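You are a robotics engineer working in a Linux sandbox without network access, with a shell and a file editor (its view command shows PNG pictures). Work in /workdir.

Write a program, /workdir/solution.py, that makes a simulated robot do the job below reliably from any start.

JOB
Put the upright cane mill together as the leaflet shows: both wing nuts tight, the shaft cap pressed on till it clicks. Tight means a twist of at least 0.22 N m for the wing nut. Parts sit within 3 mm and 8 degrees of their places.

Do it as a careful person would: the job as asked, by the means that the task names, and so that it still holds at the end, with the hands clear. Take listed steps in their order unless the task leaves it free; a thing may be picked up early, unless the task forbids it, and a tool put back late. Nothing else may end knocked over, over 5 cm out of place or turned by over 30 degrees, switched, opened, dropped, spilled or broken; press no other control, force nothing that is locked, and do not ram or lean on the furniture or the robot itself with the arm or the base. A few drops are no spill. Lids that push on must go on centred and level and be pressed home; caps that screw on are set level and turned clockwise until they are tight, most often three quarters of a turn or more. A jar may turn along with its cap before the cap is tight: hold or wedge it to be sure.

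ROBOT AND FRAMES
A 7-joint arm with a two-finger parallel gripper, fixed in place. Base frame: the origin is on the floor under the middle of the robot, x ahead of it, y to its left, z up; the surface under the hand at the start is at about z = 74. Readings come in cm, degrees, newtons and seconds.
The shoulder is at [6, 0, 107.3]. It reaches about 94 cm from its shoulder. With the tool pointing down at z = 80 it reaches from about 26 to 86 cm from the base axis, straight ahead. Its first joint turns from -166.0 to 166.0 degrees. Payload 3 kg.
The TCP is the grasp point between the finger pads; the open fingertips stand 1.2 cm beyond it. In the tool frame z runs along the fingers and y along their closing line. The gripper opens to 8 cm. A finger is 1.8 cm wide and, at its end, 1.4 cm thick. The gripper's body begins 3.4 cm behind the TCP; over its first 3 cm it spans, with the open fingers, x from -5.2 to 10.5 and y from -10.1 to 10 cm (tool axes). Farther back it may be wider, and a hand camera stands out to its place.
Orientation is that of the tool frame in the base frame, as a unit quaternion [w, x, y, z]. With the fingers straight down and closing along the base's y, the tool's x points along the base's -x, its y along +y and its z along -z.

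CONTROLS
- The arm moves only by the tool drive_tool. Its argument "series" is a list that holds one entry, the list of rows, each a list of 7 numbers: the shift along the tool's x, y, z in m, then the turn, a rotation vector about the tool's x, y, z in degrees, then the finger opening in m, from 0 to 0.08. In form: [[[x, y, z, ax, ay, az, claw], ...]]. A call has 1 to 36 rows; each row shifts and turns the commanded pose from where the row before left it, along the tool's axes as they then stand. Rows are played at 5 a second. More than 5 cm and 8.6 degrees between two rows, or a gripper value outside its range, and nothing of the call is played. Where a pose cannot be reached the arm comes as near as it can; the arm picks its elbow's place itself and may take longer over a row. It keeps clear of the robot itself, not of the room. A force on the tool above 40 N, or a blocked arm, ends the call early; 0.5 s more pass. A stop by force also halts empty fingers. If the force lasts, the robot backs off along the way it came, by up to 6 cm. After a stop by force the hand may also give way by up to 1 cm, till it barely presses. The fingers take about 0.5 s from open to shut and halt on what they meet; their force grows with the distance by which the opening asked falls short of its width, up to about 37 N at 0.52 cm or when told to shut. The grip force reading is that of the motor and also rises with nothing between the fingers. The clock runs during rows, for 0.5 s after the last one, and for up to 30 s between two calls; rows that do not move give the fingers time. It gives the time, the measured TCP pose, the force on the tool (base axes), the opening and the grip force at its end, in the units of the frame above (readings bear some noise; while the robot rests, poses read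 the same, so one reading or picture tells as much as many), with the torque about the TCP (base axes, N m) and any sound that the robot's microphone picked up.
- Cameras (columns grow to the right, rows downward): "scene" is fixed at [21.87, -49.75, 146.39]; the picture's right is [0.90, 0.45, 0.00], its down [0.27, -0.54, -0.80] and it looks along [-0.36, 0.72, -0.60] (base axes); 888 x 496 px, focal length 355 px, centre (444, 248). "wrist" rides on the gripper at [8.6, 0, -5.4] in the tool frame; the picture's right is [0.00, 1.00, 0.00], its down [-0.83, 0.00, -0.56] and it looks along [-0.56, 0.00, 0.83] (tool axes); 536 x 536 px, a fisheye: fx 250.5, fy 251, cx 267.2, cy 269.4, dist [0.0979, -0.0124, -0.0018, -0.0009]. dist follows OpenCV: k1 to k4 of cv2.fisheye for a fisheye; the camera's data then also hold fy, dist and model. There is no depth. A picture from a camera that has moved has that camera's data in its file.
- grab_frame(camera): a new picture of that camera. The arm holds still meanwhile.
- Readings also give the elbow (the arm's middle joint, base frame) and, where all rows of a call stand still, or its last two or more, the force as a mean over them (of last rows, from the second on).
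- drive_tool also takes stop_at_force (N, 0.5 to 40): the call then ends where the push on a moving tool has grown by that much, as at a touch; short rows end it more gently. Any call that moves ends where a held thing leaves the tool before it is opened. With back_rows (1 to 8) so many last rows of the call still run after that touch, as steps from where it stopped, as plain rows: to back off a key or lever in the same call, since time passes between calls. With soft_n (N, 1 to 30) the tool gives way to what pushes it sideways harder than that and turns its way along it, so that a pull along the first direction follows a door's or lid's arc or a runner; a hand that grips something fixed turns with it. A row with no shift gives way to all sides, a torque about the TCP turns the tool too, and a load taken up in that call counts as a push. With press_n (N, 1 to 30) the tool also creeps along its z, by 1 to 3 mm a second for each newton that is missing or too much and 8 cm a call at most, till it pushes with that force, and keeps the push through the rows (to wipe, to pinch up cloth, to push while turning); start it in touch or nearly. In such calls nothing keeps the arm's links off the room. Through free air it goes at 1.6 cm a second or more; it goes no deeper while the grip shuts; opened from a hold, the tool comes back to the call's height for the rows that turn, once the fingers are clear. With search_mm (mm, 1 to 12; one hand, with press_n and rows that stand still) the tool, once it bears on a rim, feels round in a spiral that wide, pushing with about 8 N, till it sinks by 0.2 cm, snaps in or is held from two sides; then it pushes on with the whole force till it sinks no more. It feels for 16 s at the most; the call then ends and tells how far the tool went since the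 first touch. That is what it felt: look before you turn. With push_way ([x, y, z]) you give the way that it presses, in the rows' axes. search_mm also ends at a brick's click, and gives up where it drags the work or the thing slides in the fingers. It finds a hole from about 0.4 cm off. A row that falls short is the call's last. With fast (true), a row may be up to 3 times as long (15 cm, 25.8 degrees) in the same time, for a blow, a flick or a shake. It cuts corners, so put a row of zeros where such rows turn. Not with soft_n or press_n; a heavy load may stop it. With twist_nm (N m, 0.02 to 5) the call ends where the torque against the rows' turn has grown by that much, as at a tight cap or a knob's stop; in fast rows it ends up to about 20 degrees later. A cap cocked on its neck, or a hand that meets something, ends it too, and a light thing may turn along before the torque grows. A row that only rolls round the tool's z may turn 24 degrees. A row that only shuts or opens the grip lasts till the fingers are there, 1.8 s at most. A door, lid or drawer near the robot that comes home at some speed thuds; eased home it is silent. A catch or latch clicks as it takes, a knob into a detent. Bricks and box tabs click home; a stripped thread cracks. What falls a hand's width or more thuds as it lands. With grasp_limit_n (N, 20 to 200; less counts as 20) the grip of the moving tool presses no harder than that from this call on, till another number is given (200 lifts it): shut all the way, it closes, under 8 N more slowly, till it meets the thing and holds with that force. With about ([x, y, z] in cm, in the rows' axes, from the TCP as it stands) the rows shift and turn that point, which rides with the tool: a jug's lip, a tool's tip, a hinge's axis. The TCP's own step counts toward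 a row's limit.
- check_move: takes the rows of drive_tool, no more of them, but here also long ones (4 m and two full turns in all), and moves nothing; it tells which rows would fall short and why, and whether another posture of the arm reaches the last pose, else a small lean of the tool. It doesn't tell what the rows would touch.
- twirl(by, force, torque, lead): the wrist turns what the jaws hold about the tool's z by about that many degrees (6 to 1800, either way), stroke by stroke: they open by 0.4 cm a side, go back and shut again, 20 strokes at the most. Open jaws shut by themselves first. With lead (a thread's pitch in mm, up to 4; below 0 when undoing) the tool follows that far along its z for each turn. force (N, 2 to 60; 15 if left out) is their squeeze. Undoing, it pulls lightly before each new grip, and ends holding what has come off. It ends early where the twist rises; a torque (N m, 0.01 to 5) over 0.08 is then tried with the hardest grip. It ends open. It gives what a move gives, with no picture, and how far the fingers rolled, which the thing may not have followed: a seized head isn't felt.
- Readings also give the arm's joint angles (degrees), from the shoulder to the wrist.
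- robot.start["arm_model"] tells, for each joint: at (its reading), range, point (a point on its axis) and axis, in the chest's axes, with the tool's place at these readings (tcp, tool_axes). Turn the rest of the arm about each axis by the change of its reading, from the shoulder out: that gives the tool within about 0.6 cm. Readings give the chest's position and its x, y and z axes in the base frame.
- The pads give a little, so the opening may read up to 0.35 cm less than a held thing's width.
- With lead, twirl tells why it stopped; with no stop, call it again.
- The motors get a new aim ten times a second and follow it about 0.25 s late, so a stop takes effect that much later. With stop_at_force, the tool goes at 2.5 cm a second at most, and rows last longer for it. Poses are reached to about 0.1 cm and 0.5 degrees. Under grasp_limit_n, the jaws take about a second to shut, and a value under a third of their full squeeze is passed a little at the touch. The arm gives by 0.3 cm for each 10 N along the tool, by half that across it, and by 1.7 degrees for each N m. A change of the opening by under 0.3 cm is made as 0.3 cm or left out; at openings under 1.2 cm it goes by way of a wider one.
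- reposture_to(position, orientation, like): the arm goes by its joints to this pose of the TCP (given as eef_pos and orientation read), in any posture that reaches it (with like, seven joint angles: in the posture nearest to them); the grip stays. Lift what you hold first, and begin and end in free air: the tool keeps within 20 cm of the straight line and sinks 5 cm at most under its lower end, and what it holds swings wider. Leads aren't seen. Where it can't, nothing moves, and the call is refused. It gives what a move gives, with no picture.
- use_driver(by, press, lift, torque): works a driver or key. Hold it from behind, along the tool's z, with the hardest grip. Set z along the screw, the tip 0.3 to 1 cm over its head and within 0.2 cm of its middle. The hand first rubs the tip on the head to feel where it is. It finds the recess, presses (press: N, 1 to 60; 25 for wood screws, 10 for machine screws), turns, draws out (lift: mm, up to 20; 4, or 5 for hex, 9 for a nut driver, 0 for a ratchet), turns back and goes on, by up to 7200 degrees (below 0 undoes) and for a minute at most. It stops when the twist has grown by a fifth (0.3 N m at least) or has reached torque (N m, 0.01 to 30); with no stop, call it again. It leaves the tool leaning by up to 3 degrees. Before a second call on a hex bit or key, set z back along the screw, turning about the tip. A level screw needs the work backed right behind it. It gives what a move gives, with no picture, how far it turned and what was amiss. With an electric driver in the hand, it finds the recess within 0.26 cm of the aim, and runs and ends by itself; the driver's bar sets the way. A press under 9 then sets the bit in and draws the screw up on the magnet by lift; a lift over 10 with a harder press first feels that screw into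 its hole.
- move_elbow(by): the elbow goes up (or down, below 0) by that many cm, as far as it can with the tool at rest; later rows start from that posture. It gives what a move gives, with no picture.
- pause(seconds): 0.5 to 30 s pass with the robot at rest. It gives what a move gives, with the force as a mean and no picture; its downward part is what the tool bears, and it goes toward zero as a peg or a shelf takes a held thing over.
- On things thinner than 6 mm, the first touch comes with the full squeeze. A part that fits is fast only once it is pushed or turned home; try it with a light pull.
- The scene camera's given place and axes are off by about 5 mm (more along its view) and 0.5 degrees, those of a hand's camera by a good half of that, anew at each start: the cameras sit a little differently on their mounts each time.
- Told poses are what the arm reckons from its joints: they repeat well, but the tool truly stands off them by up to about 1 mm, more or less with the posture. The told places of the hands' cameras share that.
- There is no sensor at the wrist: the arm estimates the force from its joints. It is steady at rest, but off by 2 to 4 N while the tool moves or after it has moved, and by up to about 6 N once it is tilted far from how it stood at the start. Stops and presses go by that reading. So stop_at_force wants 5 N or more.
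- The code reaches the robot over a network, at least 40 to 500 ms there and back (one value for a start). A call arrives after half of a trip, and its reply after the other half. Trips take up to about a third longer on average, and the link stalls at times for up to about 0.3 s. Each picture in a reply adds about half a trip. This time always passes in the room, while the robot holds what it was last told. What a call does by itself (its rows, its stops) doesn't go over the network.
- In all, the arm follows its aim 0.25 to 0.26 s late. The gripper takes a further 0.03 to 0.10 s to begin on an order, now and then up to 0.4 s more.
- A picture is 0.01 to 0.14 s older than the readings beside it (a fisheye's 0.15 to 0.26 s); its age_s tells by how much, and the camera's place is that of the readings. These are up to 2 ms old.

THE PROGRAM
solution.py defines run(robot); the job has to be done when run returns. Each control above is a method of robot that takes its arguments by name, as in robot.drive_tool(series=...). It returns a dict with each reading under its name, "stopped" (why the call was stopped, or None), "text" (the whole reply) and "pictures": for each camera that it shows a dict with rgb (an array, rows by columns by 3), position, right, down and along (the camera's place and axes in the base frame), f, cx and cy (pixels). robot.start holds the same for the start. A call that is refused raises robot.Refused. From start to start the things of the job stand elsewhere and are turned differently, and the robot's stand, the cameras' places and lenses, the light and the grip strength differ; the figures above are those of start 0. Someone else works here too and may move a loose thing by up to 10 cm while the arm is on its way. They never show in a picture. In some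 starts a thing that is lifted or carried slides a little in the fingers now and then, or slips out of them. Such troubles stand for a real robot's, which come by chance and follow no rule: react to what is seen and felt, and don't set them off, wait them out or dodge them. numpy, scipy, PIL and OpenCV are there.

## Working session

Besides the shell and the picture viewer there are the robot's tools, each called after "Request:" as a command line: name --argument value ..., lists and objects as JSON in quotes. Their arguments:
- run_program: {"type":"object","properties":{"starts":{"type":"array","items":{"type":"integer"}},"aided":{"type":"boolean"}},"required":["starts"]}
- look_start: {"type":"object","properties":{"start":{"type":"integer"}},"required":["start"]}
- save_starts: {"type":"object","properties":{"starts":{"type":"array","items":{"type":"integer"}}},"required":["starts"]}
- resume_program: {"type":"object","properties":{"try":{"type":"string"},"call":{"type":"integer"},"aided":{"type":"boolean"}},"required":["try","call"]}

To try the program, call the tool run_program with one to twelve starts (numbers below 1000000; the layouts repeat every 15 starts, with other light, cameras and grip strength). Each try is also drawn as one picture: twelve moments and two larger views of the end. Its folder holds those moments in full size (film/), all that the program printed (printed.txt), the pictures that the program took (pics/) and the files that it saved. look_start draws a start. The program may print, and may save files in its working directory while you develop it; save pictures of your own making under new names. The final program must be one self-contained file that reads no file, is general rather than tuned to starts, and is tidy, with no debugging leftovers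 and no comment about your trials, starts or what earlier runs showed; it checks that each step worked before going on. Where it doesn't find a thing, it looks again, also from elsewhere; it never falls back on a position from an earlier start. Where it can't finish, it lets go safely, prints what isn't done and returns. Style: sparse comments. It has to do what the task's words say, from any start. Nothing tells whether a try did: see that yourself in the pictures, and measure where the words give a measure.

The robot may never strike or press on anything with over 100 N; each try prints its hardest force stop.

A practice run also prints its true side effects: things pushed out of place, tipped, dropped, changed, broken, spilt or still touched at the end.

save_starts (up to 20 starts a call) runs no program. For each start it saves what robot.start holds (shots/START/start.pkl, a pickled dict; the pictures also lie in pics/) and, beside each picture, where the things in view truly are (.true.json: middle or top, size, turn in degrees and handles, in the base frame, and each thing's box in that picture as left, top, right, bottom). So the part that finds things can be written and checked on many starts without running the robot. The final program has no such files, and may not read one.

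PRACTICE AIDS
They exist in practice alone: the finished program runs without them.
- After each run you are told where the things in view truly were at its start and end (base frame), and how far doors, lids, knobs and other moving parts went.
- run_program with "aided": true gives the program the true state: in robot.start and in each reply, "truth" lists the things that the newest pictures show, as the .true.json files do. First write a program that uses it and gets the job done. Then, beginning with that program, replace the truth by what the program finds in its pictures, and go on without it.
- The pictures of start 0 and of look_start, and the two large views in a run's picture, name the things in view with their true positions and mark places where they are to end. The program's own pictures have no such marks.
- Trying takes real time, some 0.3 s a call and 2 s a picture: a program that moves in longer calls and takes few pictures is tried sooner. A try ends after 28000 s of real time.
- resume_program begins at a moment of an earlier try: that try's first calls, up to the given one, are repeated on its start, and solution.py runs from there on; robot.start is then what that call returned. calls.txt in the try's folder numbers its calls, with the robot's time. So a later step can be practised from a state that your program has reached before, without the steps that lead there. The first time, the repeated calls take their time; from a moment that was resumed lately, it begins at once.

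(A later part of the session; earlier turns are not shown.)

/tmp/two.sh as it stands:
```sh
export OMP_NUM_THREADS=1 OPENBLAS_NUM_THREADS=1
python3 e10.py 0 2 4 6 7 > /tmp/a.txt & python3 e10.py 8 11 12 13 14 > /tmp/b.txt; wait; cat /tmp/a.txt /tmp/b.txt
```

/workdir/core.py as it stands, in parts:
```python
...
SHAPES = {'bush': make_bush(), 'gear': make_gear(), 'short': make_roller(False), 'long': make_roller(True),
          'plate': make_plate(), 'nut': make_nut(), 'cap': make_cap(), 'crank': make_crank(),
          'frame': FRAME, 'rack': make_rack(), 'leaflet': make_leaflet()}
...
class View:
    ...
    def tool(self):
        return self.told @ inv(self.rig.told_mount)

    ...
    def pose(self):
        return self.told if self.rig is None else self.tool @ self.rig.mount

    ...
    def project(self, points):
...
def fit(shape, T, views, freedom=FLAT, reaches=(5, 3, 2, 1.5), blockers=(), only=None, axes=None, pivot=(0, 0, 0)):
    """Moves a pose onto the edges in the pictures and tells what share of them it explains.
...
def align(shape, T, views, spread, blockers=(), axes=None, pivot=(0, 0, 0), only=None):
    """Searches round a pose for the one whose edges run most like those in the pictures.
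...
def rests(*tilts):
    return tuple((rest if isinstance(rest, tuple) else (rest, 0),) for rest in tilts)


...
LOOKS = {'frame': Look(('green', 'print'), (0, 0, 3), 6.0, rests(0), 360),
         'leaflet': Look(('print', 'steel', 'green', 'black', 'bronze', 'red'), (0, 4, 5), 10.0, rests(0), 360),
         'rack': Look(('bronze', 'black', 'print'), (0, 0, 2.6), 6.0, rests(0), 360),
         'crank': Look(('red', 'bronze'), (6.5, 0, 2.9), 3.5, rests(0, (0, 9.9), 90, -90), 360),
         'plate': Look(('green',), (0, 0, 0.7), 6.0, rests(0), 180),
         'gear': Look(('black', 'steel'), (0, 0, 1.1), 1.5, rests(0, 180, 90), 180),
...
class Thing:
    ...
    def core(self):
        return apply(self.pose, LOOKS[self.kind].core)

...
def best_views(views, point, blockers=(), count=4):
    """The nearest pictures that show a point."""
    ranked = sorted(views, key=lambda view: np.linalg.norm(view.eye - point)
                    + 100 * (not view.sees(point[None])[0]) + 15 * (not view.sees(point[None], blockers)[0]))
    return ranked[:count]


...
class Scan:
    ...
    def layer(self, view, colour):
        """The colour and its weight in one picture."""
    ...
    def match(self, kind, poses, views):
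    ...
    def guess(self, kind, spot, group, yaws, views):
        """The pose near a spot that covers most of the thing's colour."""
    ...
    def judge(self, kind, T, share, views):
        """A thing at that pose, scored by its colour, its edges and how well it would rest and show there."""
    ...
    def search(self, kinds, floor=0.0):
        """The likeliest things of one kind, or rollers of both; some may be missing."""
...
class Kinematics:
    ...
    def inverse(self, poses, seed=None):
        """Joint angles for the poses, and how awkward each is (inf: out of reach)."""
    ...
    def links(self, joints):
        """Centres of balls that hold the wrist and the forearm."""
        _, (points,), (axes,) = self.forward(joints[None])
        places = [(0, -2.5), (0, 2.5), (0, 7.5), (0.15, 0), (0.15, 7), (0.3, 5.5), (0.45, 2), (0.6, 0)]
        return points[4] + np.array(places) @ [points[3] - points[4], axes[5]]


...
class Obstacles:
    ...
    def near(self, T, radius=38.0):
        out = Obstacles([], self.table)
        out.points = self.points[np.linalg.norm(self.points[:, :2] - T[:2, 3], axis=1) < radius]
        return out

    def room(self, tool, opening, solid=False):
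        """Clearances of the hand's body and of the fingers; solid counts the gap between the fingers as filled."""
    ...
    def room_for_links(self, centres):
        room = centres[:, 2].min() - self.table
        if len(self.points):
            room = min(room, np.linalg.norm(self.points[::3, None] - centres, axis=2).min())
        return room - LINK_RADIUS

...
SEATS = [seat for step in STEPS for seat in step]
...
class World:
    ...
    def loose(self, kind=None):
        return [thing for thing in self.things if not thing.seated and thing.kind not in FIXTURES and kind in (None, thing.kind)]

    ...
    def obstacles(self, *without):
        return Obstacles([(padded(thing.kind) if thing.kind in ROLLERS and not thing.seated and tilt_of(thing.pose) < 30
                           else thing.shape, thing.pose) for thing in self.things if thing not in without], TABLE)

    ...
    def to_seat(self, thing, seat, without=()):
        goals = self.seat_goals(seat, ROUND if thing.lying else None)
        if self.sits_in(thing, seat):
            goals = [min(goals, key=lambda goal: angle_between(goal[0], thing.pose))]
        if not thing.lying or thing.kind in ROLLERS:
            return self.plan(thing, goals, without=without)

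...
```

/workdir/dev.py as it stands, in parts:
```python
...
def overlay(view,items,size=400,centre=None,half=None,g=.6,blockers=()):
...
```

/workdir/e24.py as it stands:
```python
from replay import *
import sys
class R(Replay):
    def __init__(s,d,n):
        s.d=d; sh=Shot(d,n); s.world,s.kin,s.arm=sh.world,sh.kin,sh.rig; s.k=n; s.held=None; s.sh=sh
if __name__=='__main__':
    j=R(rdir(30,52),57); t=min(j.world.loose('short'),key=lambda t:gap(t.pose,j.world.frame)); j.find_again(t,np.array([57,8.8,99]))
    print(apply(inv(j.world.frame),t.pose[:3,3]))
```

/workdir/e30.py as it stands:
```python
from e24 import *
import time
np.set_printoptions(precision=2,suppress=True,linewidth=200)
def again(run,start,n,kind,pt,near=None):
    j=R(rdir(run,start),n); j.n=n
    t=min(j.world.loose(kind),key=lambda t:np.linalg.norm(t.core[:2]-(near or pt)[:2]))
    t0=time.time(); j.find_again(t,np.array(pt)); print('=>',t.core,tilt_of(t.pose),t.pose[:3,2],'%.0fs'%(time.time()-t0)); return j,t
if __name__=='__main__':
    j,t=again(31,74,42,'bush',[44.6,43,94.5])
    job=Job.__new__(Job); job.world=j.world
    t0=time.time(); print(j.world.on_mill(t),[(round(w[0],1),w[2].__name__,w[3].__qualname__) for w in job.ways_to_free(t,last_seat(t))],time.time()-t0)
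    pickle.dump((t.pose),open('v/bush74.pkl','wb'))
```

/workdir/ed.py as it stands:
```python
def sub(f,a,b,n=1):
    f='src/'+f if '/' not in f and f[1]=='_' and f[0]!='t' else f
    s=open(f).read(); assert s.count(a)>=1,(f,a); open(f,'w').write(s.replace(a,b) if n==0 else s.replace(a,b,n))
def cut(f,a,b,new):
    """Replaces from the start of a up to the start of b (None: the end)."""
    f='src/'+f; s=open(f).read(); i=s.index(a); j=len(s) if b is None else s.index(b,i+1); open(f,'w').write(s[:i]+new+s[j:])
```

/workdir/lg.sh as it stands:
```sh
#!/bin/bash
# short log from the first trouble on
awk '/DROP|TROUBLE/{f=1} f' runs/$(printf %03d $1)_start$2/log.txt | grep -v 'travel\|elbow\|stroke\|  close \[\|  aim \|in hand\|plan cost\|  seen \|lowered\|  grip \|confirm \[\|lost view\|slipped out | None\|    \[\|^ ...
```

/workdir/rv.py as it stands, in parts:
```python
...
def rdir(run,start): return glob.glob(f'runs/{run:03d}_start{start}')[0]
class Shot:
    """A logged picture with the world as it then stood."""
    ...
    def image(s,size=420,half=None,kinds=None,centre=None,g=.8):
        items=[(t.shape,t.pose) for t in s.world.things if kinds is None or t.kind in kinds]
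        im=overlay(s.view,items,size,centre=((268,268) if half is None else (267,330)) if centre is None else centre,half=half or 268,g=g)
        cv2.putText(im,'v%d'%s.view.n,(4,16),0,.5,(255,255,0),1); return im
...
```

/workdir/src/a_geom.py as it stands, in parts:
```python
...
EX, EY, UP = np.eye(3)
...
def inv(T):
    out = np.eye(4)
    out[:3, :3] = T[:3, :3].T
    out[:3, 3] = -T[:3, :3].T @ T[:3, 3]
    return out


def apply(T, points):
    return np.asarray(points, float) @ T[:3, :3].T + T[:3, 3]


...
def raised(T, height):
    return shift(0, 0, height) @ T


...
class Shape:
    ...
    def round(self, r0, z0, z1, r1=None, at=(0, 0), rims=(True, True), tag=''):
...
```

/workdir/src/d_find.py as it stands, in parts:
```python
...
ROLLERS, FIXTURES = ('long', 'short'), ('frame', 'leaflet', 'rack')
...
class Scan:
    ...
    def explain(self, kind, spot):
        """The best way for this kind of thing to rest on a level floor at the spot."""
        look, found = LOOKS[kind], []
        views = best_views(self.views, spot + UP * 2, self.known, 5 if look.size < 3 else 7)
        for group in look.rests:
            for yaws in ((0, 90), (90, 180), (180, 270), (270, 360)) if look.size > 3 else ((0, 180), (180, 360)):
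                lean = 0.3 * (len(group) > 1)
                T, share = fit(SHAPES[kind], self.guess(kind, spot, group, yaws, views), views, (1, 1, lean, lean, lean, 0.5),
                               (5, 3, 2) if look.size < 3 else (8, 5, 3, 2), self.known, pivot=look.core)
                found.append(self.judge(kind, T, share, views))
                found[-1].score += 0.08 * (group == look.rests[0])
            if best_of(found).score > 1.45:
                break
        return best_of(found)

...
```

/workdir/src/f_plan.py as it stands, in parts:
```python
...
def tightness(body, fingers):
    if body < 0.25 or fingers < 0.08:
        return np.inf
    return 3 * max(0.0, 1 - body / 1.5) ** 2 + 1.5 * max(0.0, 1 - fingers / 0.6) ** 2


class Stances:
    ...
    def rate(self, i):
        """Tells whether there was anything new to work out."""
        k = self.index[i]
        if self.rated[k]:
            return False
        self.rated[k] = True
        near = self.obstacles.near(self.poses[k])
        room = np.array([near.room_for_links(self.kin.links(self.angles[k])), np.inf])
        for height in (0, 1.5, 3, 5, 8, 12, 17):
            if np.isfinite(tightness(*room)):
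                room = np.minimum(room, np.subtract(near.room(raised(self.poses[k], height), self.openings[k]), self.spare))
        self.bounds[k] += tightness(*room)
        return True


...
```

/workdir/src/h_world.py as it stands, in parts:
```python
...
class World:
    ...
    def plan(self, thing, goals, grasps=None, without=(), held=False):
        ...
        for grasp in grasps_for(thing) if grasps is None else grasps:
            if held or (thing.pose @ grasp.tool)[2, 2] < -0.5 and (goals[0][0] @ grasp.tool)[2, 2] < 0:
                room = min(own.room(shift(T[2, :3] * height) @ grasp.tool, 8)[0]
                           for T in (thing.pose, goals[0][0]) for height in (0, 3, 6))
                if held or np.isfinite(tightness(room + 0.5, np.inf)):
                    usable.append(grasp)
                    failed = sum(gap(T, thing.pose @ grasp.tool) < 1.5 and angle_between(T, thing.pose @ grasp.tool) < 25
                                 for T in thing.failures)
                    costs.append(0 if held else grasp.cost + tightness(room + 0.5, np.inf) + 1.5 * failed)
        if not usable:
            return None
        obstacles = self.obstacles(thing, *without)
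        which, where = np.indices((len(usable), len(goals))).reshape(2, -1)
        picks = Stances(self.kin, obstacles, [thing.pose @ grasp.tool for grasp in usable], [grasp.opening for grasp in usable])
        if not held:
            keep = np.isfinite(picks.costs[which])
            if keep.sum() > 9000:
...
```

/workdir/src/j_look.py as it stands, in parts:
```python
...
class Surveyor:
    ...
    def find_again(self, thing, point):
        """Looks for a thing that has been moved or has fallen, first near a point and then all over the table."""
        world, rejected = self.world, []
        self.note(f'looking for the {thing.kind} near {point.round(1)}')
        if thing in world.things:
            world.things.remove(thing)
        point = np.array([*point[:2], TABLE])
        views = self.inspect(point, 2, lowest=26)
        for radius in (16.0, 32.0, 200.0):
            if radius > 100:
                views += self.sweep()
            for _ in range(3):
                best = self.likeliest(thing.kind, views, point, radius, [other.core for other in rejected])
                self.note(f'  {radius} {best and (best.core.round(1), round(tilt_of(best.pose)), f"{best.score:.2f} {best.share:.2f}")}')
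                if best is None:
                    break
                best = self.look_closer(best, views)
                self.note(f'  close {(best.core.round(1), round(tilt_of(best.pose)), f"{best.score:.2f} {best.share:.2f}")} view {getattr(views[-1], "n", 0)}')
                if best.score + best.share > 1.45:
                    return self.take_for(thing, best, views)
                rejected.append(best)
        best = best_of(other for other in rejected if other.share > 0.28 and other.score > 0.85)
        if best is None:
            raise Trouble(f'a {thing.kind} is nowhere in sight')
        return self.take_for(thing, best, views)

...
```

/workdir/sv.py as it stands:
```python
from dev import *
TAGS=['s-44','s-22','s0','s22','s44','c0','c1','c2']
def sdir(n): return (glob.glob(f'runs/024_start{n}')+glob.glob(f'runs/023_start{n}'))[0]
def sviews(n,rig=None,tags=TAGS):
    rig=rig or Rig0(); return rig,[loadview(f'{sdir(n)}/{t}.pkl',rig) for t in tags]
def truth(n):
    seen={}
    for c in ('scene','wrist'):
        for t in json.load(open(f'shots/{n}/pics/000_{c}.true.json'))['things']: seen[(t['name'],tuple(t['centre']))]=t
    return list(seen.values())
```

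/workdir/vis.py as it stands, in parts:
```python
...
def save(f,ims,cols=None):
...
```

View /workdir/v/a.png

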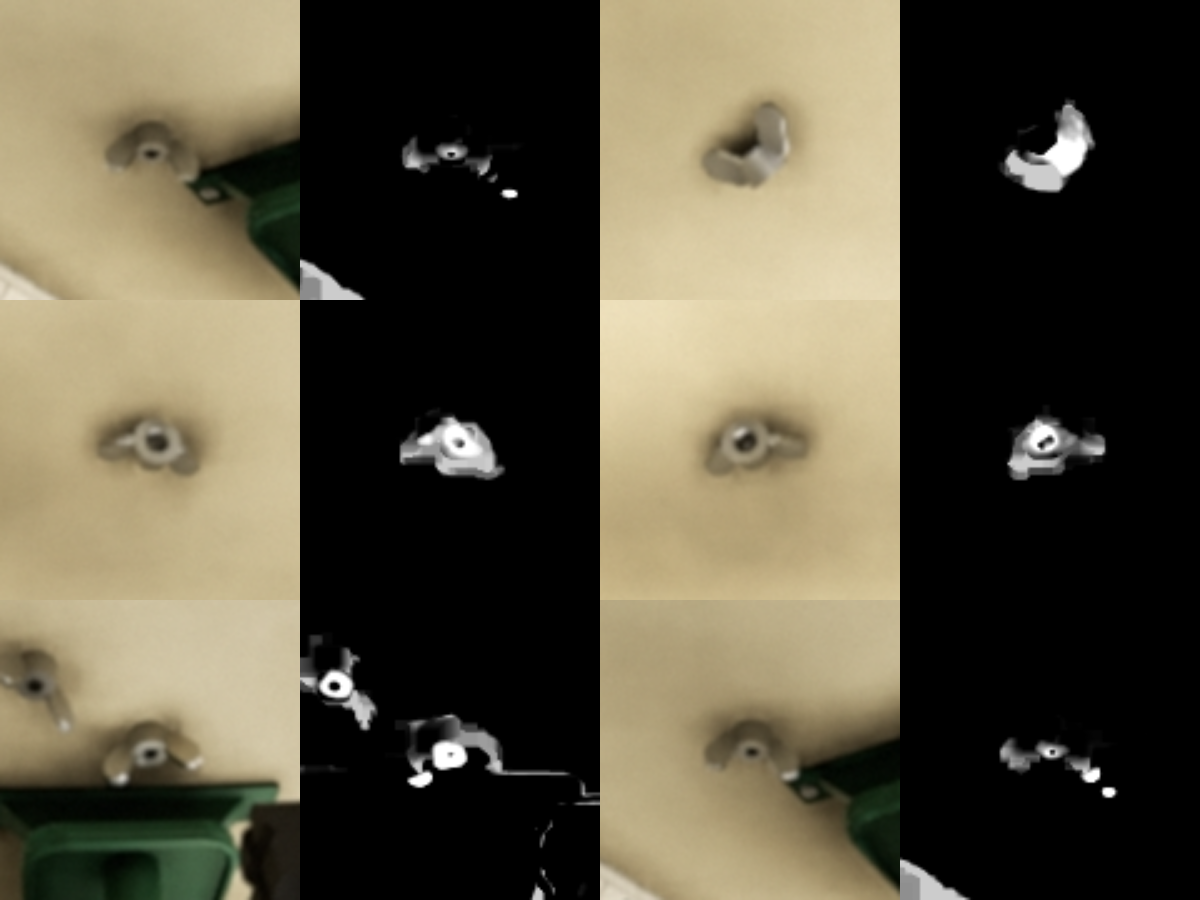

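```bash
cd /workdir && for d in runs/03[12]_*; do awk -v d=${d#runs/} '/looking for the/{k=$5} /  close \(array/{print d,$1,k,$0}' $d/log.txt; done | sed 's/ *[0-9]* *close (array(/ /; s/view.*//' | python3 -c "
import sys,re
for l in sys.stdin:
    m=re.search(r\"'(-?[\d.]+) (-?[\d.]+)'\",l); s=float(m[1])+float(m[2])
    if 0.8<s<1.65: print('%.2f'%s,l.strip())
" | sort | cut -c1-100; grep -n "!" runs/032_start84/log.txt | tail -4 | cut -c1-250
```

```text
0.93 031_start68 437 nut [96.4, 24.6, 74.7]), 117, '0.87 0.06')
0.93 031_start68 509 nut [93.6, 20.9, 75.2]), 0, '0.84 0.09')
0.93 031_start74 840 gear [35.5, 10.8, 75.1]), 0, '0.87 0.06')
0.93 032_start83 1203 cap [65.3, 13.7, 78.6]), 0, '0.83 0.10')
0.94 032_start83 2039 cap [65.3, 14. , 78.6]), 0, '0.85 0.09')
0.95 032_start83 1888 cap [64.6, 14. , 78.6]), 0, '0.87 0.08')
0.96 032_start83 2006 cap [64.9,  9.7, 78.6]), 0, '0.85 0.11')
0.97 032_start83 1171 cap [64.9, 12.9, 78.6]), 0, '0.88 0.09')
0.97 032_start83 1788 cap [65.2, 13.8, 78.6]), 0, '0.87 0.10')
0.97 032_start83 2073 cap [64.5, 10.1, 78.6]), 0, '0.86 0.11')
0.98 032_start81 625 short [42.9, 80.7, 77.7]), 49, '0.85 0.13')
0.98 032_start81 706 short [42.3, 80.3, 77.4]), 63, '0.81 0.17')
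0.98 032_start81 739 short [41. , 81.6, 77.6]), 63, '0.82 0.16')
0.98 032_start83 1758 cap [65.3, 14.3, 78.6]), 0, '0.83 0.15')
0.99 031_start68 448 nut [88.9, 33.9, 74.7]), 117, '0.83 0.16')
0.99 032_start81 650 short [41.1, 81.2, 77.8]), 50, '0.86 0.13')
0.99 032_start83 1856 cap [64.7, 13.8, 78.6]), 0, '0.90 0.09')
1.00 032_start81 1079 short [42.1, 80. , 77.6]), 55, '0.83 0.17')
1.00 032_start83 1134 cap [65. ,  9.6, 78.6]), 0, '0.90 0.10')
1.00 032_start83 1822 cap [65.3, 14.2, 78.6]), 0, '0.90 0.10')
1.01 032_start83 1530 cap [65. , 13. , 78.6]), 0, '0.91 0.10')
1.01 032_start83 1640 cap [63.4, 16.5, 78.6]), 0, '0.82 0.19')
1.01 032_start83 1924 cap [64.8,  9.7, 78.6]), 0, '0.89 0.12')
1.03 032_start83 1599 cap [65. ,  9.8, 78.6]), 0, '0.91 0.12')
1.04 031_start68 493 nut [42.2, 18. , 74.7]), 117, '0.89 0.15')
1.04 032_start81 773 short [42.6, 80.2, 77.2]), 62, '0.84 0.20')
1.05 031_start68 406 nut [87. , 19.2, 74.7]), 117, '0.84 0.21')
1.05 031_start68 423 nut [95.8, 19.7, 74.7]), 117, '0.95 0.10')
1.05 032_start81 603 short [43. , 81. , 77.7]), 50, '0.87 0.18')
1.07 031_start68 397 nut [89.3, 37.6, 74.7]), 117, '0.92 0.15')
1.07 031_start68 414 nut [90.1, 35.9, 74.8]), 97, '0.87 0.20')
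1.07 032_start84 1014 nut [ 68.4, -20.7,  74.7]), 117, '0.86 0.21')
1.08 032_start83 1564 cap [65.2,  9.8, 78.6]), 0, '0.95 0.13')
1.09 031_start68 521 nut [98.9,  6.4, 74.7]), 117, '0.93 0.16')
1.10 031_start68 533 nut [99. ,  3.1, 74.7]), 117, '0.93 0.17')
1.16 032_start83 1279 cap [59.3, 12.7, 91.2]), 0, '1.03 0.13')
1.16 032_start83 1437 cap [59.4, 12.4, 91.2]), 0, '1.01 0.15')
1.16 032_start83 1484 cap [59.4, 12.4, 91.2]), 0, '1.01 0.15')
1.19 032_start83 1238 cap [59.6, 12.5, 91.2]), 0, '1.02 0.17')
1.20 032_start83 1319 cap [59.4, 12.4, 91.2]), 0, '1.04 0.16')
1.20 032_start83 1391 cap [59.4, 12.4, 91.2]), 0, '1.04 0.16')
1.24 032_start84 939 nut [79.6,  2.4, 75.2]), 0, '0.89 0.35')
1.26 032_start84 769 nut [79.6,  2.4, 75.2]), 0, '0.89 0.37')
1.30 031_start70 904 nut [75.2, 10.1, 74.8]), 97, '0.91 0.39')
1.30 031_start74 828 gear [56.3, 24.7, 76.8]), 90, '0.98 0.32')
1.33 032_start84 862 nut [ 73.8, -23.5,  74.7]), 117, '0.99 0.34')
1.34 032_start84 1251 nut [ 68.2, -20.5,  74.7]), 117, '0.99 0.35')
1.35 032_start84 924 nut [ 68.2, -20.5,  74.7]), 117, '0.96 0.39')
1.36 032_start84 1192 nut [76.4, -1.1, 75.2]), 0, '0.97 0.39')
1.43 032_start84 1067 nut [79.6,  2.5, 75.2]), 0, '1.02 0.41')
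1.44 031_start70 1146 nut [75.1, 10. , 74.8]), 97, '1.00 0.44')
1.44 031_start74 692 gear [56.7, 41.1, 75.1]), 180, '1.14 0.30')
1.47 032_start84 1223 nut [ 68.2, -20.5,  74.7]), 117, '1.04 0.43')
1.49 031_start74 344 bush [44.7, 46.7, 78.9]), 0, '1.22 0.27')
1.51 031_start74 405 bush [44.9, 46.7, 78.9]), 0, '1.25 0.26')
1.51 032_start84 1343 nut [71.2,  2.9, 75.2]), 0, '1.10 0.41')
1.56 031_start74 270 bush [44.6, 46.9, 79. ]), 70, '1.22 0.34')
1.57 032_start83 292 nut [68.7, 10. , 74.7]), 117, '1.15 0.42')
1.62 032_start81 423 long [44.4, 62.6, 76.4]), 90, '1.26 0.36')
1.63 032_start81 273 long [36.4, 52.8, 82.5]), 0, '1.33 0.30')
1.64 031_start62 250 nut [ 25.2, -63.2,  74.7]), 117, '1.23 0.41')
221: 743    !  ['heard: thud'] [74.58  2.6  97.26] [ 2.9  2.  -5.5] 6.24
376:1318    !  ['heard: thud'] [71.51  1.8  97.35] [ 2.   2.9 -2.9] 6.24
```

```bash
cd /workdir && grep -n "" runs/032_start84/calls.txt | awk -F'[ :]+' '1' | grep -n "135[2-9]\.[0-9]" | cut -c1-330 | head; python3 - <<'E'
from rv import *
np.set_printoptions(precision=2,suppress=True,linewidth=200)
s=Shot(rdir(32,84),173); w=s.world
nut=min(w.loose('nut'),key=lambda t:np.linalg.norm(t.core-[71.2,2.9,75]))
print(apply(inv(w.frame),nut.core), s.joints, apply(inv(w.frame),s.view.tool[:3,3]))
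m=w.to_seat(nut,SEATS[-4]); T=nut.pose@m.grasp.tool
ob=w.obstacles(nut).near(T)
for h in (12,9,6,3,1.2,0):
    q=s.kin.inverse([raised(T,h)],s.joints)[0][0]
    print(h,ob.room(raised(T,h),m.grasp.opening),ob.room_for_links(s.kin.links(q)),q.round())
print(inv(w.frame)@T)
E
```

```text
553:553:553 1353.1 s drive_tool
554:554:554 1356.5 s drive_tool
555:555:555 1357.5 s drive_tool
556:556:556 1359.5 s drive_tool
[16.13 -0.74  1.21] [ -24.5   42.5   24.3   94.5   14.3   57.1 -118.7] [16.27 -0.72 11.44]
12 (3.2635719776153564, 1.3638479709625244) 15.264967373438818 [  -9.   37.    5.   94.   28.   63. -125.]
9 (1.5590019226074219, 1.5331361293792725) 12.422467431862248 [  -9.   40.    6.   94.   28.   61. -127.]
6 (0.20124340057373047, 1.4887847900390625) 9.605874918382355 [  -9.   43.    6.   93.   29.   58. -128.]
3 (0.8108196258544922, 0.5675036907196045) 6.846098118347036 [  -9.   46.    7.   92.   29.   56. -129.]
1.2 (0.800288200378418, 0.44207555055618286) 5.247388139875446 [ -10.   49.    7.   91.   29.   55. -129.]
0 (0.792604923248291, 0.6454112529754639) 4.217898419307777 [ -10.   50.    7.   91.   29.   54. -130.]
[[ 0.84  0.26 -0.48 16.28]
 [ 0.23 -0.97 -0.13 -0.7 ]
 [-0.5   0.   -0.87  2.42]
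 [ 0.    0.    0.    1.  ]]
```

```bash
cd /workdir && python3 - <<'E'
from ed import *
sub('f_plan.py','''        for height in (0, 1.5, 3, 5, 8, 12, 17):
            if np.isfinite(tightness(*room)):
                room = np.minimum(room, np.subtract(near.room(raised(self.poses[k], height), self.openings[k]), self.spare))
''','''        height = 0.0
        while height < 20 and np.isfinite(tightness(*room)):
            here = np.subtract(near.room(raised(self.poses[k], height), self.openings[k]), self.spare)
            room, height = np.minimum(room, here), height + np.clip(here.min() - 0.3, 1.1, 4)
''')
sub('h_world.py','+ 1.5 * failed)','+ 1.5 * failed ** 2)')
sub('j_look.py','if best.score + best.share > 1.45:',"if best.score + best.share > (1.22 if thing.kind == 'nut' else 1.45):")
E
./mk.sh; ./lg.sh 32 80 130 | tail -22; ./lg.sh 32 81 130 | head -40; cat e18.py | head -30
```

```text
 685 mount plate from [18.1 43.4 74.7]
 718 mount bush from [45.1 22.9 75.3]
 747 DROP bush at [ 3.75 -1.51 25.48]
 760   16.0 ([32. , 53.5, 91.5]), 0, '1.42 0.62')
 779   close ([32. , 53.5, 91.5]), 0, '1.45 0.56') view 96
 779 mount bush from [32.  53.5 91.5]
 827 mount bush from [59.8 44.4 75.3]
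 855 DROP bush at [-0.72  1.55 19.55]
 856    !  ['heard: thud'] [30.95 58.87 96.31] [ 0.3 -0.2  0. ] 4.86
 868   16.0 ([32.8, 74.2, 75.4]), 70, '1.42 0.65')
 881   close ([32.7, 74.3, 75.4]), 70, '1.55 0.64') view 107
 881 fetch bush from [67.8 24.  75.4]
 922   16.0 ([66.9, 24.7, 75.3]), 0, '1.55 0.64')
 932   close ([66.9, 24.7, 75.3]), 0, '1.64 0.66') view 113
 932 mount bush from [66.9 24.7 75.3]
 964 drag bush from [32.7 74.3 75.4]
 996   pressed [-0.02  0.21  0.02] F [ 1.3 -1.   8.5] way [ 2.77 -1.15  0.  ] tilt 15
 998   dragged [ 2.7  -1.13 -0.73] F [-1.1 -0.5 -0.7] None
1010   16.0 ([34.9, 73.7, 75.3]), 0, '1.55 0.63')
1022   close ([34.9, 73.7, 75.3]), 0, '1.64 0.63') view 122
<run_path>.Trouble: no bush can be reached

 240 DROP long at [-2.79  1.01  8.59]
 245    ! 
 245 TROUBLE stopped on the way: 
 252   16.0 ([36.4, 53. , 82.5]), 0, '1.31 0.36')
 273   close ([36.4, 52.8, 82.5]), 0, '1.33 0.30') view 39
 273 mount long from [36.4 52.8 82.5]
 307 TROUBLE the hand met something on its way down | 
 309 mount long from [36.3 52.8 82.5]
 320 TROUBLE the hand met something on its way down | 
 322 mount long from [36.2 53.  82.5]
 346 TROUBLE the hand met something on its way down | 
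 348 mount long from [36.3 52.9 82.5]
 361 TROUBLE the hand met something on its way down | 
 363 mount long from [36.3 53.2 82.5]
 373 TROUBLE the hand met something on its way down | 
 375 mount long from [36.5 53.  82.5]
 398 DROP long at [-2.7   1.19 21.02]
 399    !  ['heard: thud'] [ 36.53  53.05 109.4 ] [-0.1  1.4  0.1] 3.31
 410   16.0 ([44.2, 62.4, 76.4]), 90, '1.27 0.32')
 423   close ([44.4, 62.6, 76.4]), 90, '1.26 0.36') view 60
 423 fetch cap from [48.6 61.4 75. ]
 464   16.0 ([56.2, 57.9, 75. ]), 0, '1.29 0.59')
 475   close ([56.2, 57.9, 75. ]), 0, '1.45 0.60') view 65
 495 mount long from [44.4 62.6 76.4]
 531 mount long from [37.5 50.2 83.4]
 550 mount short from [29.9 78.1 78.9]
 571 DROP short at [-8.29  2.36 13.13]
 572    !  ['heard: thud'] [33.25 57.73 97.29] [1.3 0.5 0.1] 3.6
 582   16.0 None
 582   32.0 ([42.3, 81.7, 77.3]), 69, '0.85 0.22')
 603   close ([43. , 81. , 77.7]), 50, '0.87 0.18') view 82
 603   32.0 ([41.8, 80.5, 77.5]), 67, '0.82 0.17')
 625   close ([42.9, 80.7, 77.7]), 49, '0.85 0.13') view 84
 625   32.0 ([41.1, 81.3, 77.7]), 50, '0.85 0.12')
 650   close ([41.1, 81.2, 77.8]), 50, '0.86 0.13') view 86
 677   200.0 ([43.2, 79.3, 76.4]), 90, '0.90 0.22')
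 706   close ([42.3, 80.3, 77.4]), 63, '0.81 0.17') view 95
 706   200.0 ([41.2, 82.6, 77.7]), 54, '0.83 0.12')
 739   close ([41. , 81.6, 77.6]), 63, '0.82 0.16') view 97
 739   200.0 ([39.8, 82. , 77.7]), 51, '0.91 0.15')
from e10 import *
ims=[]
def draw(w,size=520,span=64):
    im=np.full((size,size,3),255,np.uint8); F=inv(w.frame); k=size/span
    px=lambda p:(np.c_[p[:,0]*k+size/2,size/2-p[:,1]*k]).astype(np.int32)
    for t in sorted(w.things,key=lambda t:t.kind!='frame'):
        col={'frame':(90,170,90),'bush':(220,160,0),'gear':(40,40,40),'plate':(0,110,0),'crank':(220,0,0),'rack':(200,170,130),'leaflet':(200,200,255)}.get(t.kind,(130,130,150))
        for s in t.shape.solids:
            P=apply(F@t.pose,s.corners); cv2.fillConvexPoly(im,cv2.convexHull(px(P)),col if P[:,2].max()<14 or t.kind!='frame' else (0,60,0))
    sh=unit(apply(F,w.kin.shoulder)*[1,1,0])*20; cv2.arrowedLine(im,tuple(px(sh[None])[0]),tuple(px(sh[None]*1.4)[0]),(255,0,0),2)
    return im
if __name__=='__main__':
  for n in (7,14,8):
    w=world(n); ims.append(draw(w))
    for t in w.loose():
        if FRAME.distance(apply(inv(w.frame),t.core))<8:
            c=w.can_take(t,t.pose); print(n,t.kind,apply(inv(w.frame),t.core).round(1),round(c,1),[(o.kind,round(w.can_take(t,t.pose,(o,)),1)) for o in w.around(t.core,t,radius=12) if c>5])
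  save('v/a.png',ims,3)
```

```bash
cd /workdir && rm -f v/a.png; python3 - <<'E'
from rv import *
ims=[Shot(rdir(32,80),n).image(size=400) for n in (107,122)]
ims+=[cv2.resize(Shot(rdir(32,81),n).view.rgb,(400,400)) for n in (39,82,84,95)]
save('v/a.png',ims,3)
E
```

```text
(no output)
```

View /workdir/v/a.png

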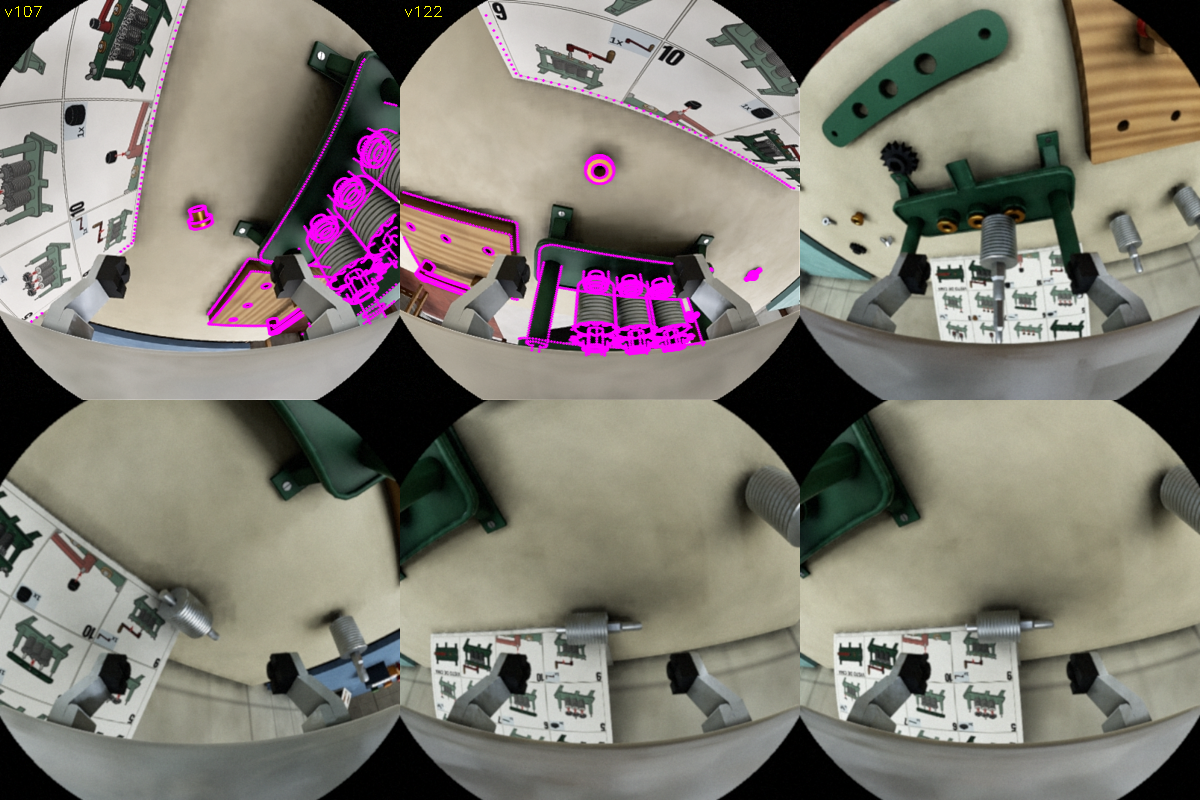

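```bash
cd /workdir && ls runs/032_start81 | grep -v '^v'; rm -f v/a.png; cat > e31.py <<'E'
from e30 import *
d=rdir(32,81)
j=R(d,80); w=j.world
print([ (t.kind,t.core.round(1)) for t in w.things if t.kind in ('short','leaflet')])
sh=[Shot(d,n) for n in range(79,87)]
views=[s.view for s in sh]
for v in views: v.rig=j.arm
w=Shot(d,84).world; j.world=w
w.things=[t for t in w.things if not(t.kind=='short' and t.core[0]>38)]
scan=j.scan(views,np.array([42,80,74.]),10)
spot=scan.spot('short',0,scan.allowed); print(spot)
look=LOOKS['short']; vs=best_views(views,spot+UP*2,scan.known,5); print([v.n for v in vs])
ims=[]
for yaws in ((0,180),(180,360)):
    g=scan.guess('short',spot,look.rests[1],yaws,vs)
    T,share=fit(SHAPES['short'],g,vs,(1,1,0,0,0,.5),(5,3,2),scan.known,pivot=look.core)
    t=scan.judge('short',T,share,vs); print(t.core,T[:3,2],t.score,t.share,scan.match('short',T[None],vs))
    for v in vs[:2]:
        ims.append(overlay(v,[(t.shape,T)]+[(x.shape,x.pose) for x in w.things if x.kind=='leaflet'],330,centre=tuple(v.project(t.core[None])[0].astype(int)),half=80))
for v in vs[:4]:
    x,y=v.project(t.core[None])[0].astype(int); L=scan.layer(v,'steel')/1e4
    im=np.dstack([L[...,0],L[...,1],L[...,1]*0])*120
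    ims.append(cv2.resize(np.pad(im,((80,80),(80,80),(0,0)))[y:y+160,x:x+160].clip(0,255).astype(np.uint8),(330,330)))
save('v/a.png',ims,4)
E
python3 e31.py
```

```text
calls.txt
film
film.png
log.txt
pics
printed.txt
solution.py
world.pkl
[('leaflet', array([59.1, 66.8, 79. ])), ('short', array([16.8, 84. , 78.9]))]
[41.71 82.9  74.  ]
[81, 84, 82, 85, 86]
[41.33 82.17 76.43] [ 0.18 -0.98  0.  ] 0.7317344527451145 0.11176062562974536 [0.6]
[41.37 81.19 76.43] [-0.29  0.96  0.  ] 0.7143622506046486 0.1180262256375026 [0.6]
```

View /workdir/v/a.png

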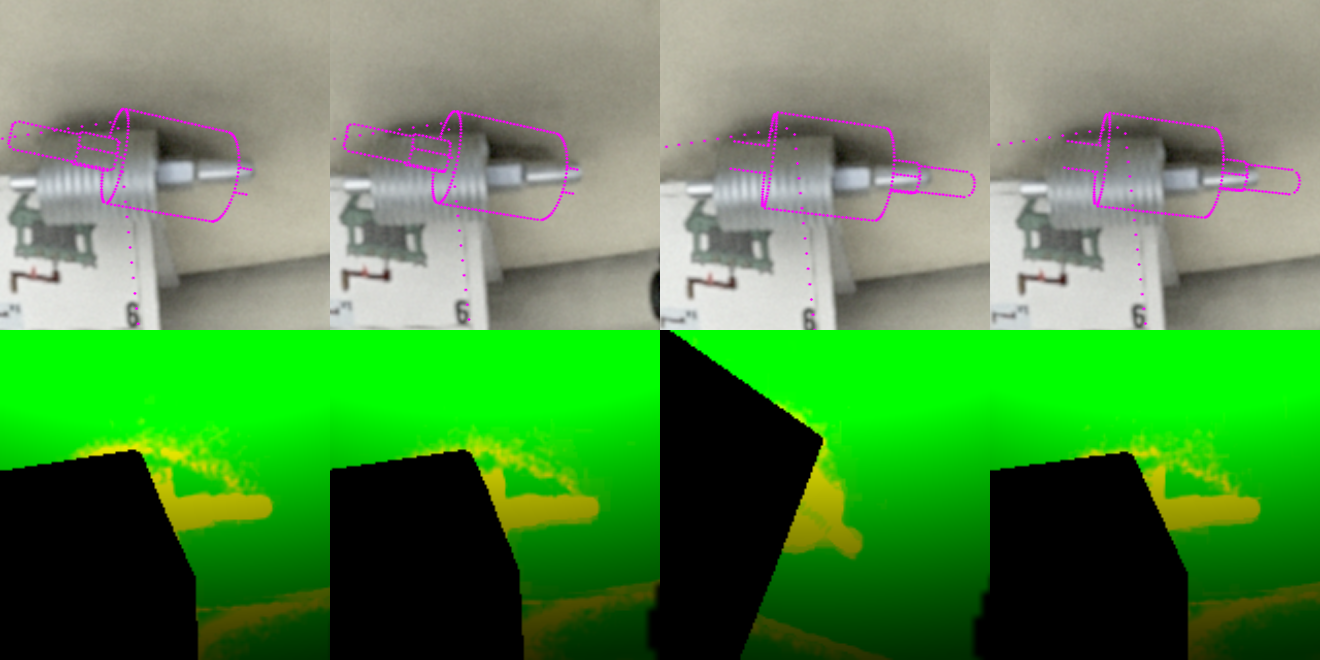

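```bash
cd /workdir && cat >> e31.py <<'E'
import time
for yaws in ((0,180),(180,360)):
  g=scan.guess('short',spot,look.rests[1],yaws,vs)
  for sp in ((2,2,0,0,0,12),(3,3,0,0,0,20)):
    t0=time.time()
    T=align(SHAPES['short'],g,vs[:3],sp,scan.known,pivot=look.core)
    T,share=fit(SHAPES['short'],T,vs,(1,1,0,0,0,.5),(5,3,2),scan.known,pivot=look.core)
    t=scan.judge('short',T,share,vs); print(sp,t.core,T[:3,2],t.score,t.share,scan.match('short',T[None],vs),time.time()-t0)
E
python3 e31.py | tail -4
```

```text
(2, 2, 0, 0, 0, 12) [44.11 79.73 76.43] [ 0.53 -0.85  0.  ] 0.6739472224643904 0.31436372665859974 [0.39] 0.24254679679870605
(3, 3, 0, 0, 0, 20) [44.11 79.73 76.43] [ 0.53 -0.85  0.  ] 0.6736159498350734 0.3157584051571813 [0.39] 0.1761012077331543
(2, 2, 0, 0, 0, 12) [44.04 79.84 76.43] [-0.56  0.83  0.  ] 1.0459890164216064 0.417898212587008 [0.51] 0.16699838638305664
(3, 3, 0, 0, 0, 20) [44.04 79.84 76.43] [-0.56  0.83  0.  ] 1.0438500860189877 0.41738355021200857 [0.51] 0.1757662296295166
```

```bash
cd /workdir && python3 - <<'E'
from ed import *
sub('d_find.py','''                lean = 0.3 * (len(group) > 1)
                T, share = fit(SHAPES[kind], self.guess(kind, spot, group, yaws, views), views, (1, 1, lean, lean, lean, 0.5),
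                               (5, 3, 2) if look.size < 3 else (8, 5, 3, 2), self.known, pivot=look.core)
                found.append(self.judge(kind, T, share, views))
                found[-1].score += 0.08 * (group == look.rests[0])
''','''                lean, guesses = 0.3 * (len(group) > 1), [self.guess(kind, spot, group, yaws, views)]
                if kind in ROLLERS and not lean:
                    guesses.append(align(SHAPES[kind], guesses[0], views[:3], (2, 2, 0, 0, 0, 12), self.known, pivot=look.core))
                for T in guesses:
                    T, share = fit(SHAPES[kind], T, views, (1, 1, lean, lean, lean, 0.5),
                                   (5, 3, 2) if look.size < 3 else (8, 5, 3, 2), self.known, pivot=look.core)
                    found.append(self.judge(kind, T, share, views))
                    found[-1].score += 0.08 * (group == look.rests[0])
''')
E
./mk.sh; cat e28.py; cat e10.py; cat e27.py; cat two.sh both.sh
```

```text
from replay import *
import sys
cv2.setNumThreads(1)
class P(Replay):
    def make_sure(s,kinds,views,inspected): raise StopIteration
for a in sys.argv[1:]:
    r,n=map(int,a.split(':')); j=P(rdir(r,n))
    try: j.take_stock()
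    except StopIteration: pass
    print(a,[(t.kind,t.core[:2].round(1).tolist(),round(yaw_of(t.pose)),round(tilt_of(t.pose)),round(t.score,2)) for t in j.world.things if t.kind in('leaflet','nut','long','short')])
    print('   true',[(t['name'][:5],t['centre'][:2],t['yaw']) for t in truth(n%15) if any(k in t['name'] for k in('leaflet','nut','roller '[:6]))])
from sv import *
import sys,time
def world(n):
    w=World(Kinematics(load(f'shots/{n}/start.pkl'))); found,mount,out=load(f'v/found{n}.pkl')
    w.things=[Thing(k,T) for k,T in found]
    az=heading(w.frame[:3,3]-[6,0,0]); xs,ys=np.arange(-75,75,CELL),np.arange(18,98,CELL)
    w.cells=apply(shift(6,0,74)@rz(az-90),np.stack(np.broadcast_arrays(xs[None],ys[:,None],0.),-1))
    w.on_table=Solid(np.vstack([out-UP*9,out+UP*9])).distance(w.cells)<0
    nuts=[t for t in truth(n) if 'nut' in t['name']]
    for t,u in zip(w.loose('nut'),nuts): t.pose=shift(*u['centre'][:2],74)@rz(u['yaw'])@resting('nut',117,0)
    for t in w.loose('cap'): t.pose=shift(*t.core[:2],74)
    if n in (3,13,14):
        from e12 import rworld,rviews
        d=glob.glob(f'runs/02[56]_start{n}')[0]; _,w2,rig,W=rworld(d); vs=rviews(d,rig); t=w2.loose('long')[0]
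        for doubt in (.8,.4): refit(t,best_views(vs,t.core,w2.shapes(t),7),w2.shapes(t),doubt)
        w.loose('long')[0].pose=t.pose
    return w
class Sim(Job):
    def __init__(s,w): s.world,s.kin,s.log=w,w.kin,[]
    def attempt(s,thing,action,planner=None):
        if planner is None: thing.tight=True; return
        name=getattr(action,'func',action).__name__; m=planner(); A=thing.pose@m.grasp.tool; B=m.goal@m.grasp.tool
        if name!='mount' or m.cost>3.5 or tilt_of(thing.pose)>5 and thing.kind!='nut':
            s.log.append('%s %s %.1f(%.0f>%.0f%s)'%(name[0].upper(),thing.kind,m.cost,180-tilt_of(A),180-tilt_of(B),' pinch' if m.grasp.rough else ''))
        thing.seated=name=='mount' and not(thing.kind in ROLLERS and tilt_of(thing.pose)>40); thing.pose=m.goal
    def tighten(s,n): pass
if __name__=='__main__':
  for n in map(int,sys.argv[1:]):
    s=Sim(world(n)); t0=time.time()
    try: s.assemble()
    except Trouble as e: s.log.append('FAIL '+str(e))
    print(n,'t%.0f'%(time.time()-t0),' | '.join(s.log),flush=True)
# first-pass regression over all logged surveys
from replay import *
import sys
cv2.setNumThreads(1)
class P(Replay):
    def make_sure(s,kinds,views,inspected): raise StopIteration
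ds=sorted(d[:-10] for d in glob.glob('runs/*/world.pkl') if not d.startswith(('runs/025','runs/028')))
best={int(d.split('start')[1])%15:d for d in ds if not d.endswith(('031_start68','031_start74','031_start73','029_start38'))}
if len(sys.argv)>2: ds=[rdir(*map(int,a.split(':'))) for a in sys.argv[1:]]
else: ds=ds[int(sys.argv[1])::2]
for d in ds:
    j=P(d); n=int(d.split('start')[1])%15; ref=[(k,apply(T,LOOKS[k].core)) for k,T,_,_ in load(best[n]+'/world.pkl')['things'] if k!='nut']
    ref+=[('nut',np.array(t['centre'])) for t in truth(n) if 'nut' in t['name']]
    try: j.take_stock()
    except StopIteration: pass
    out=[]
    for k,c in ref:
        t=min((t for t in j.world.things if t.kind==k),key=lambda t:np.linalg.norm(t.core-c),default=None)
        e=np.linalg.norm(t.core-c) if t else 99
        if k in('leaflet','nut') or e>0.6 or not t.sure: out.append('%s %.1f/%.2f'%(k[:4],e,t.score if t else 0)+('!!' if e>1.5 else ''))
    print(d[5:].replace('_start',':'),' '.join(out),flush=True)
#!/bin/bash
export OMP_NUM_THREADS=1 OPENBLAS_NUM_THREADS=1
(python3 $1 0 > /tmp/a.txt 2>&1 & python3 $1 1 > /tmp/b.txt 2>&1; wait); cat /tmp/a.txt /tmp/b.txt | sort
#!/bin/bash
export OMP_NUM_THREADS=1 OPENBLAS_NUM_THREADS=1
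(python3 $1 0 1 2 3 4 5 6 > /tmp/a.txt 2>&1 & python3 $1 7 8 9 10 11 12 13 14 > /tmp/b.txt 2>&1; wait); cat /tmp/a.txt /tmp/b.txt
```

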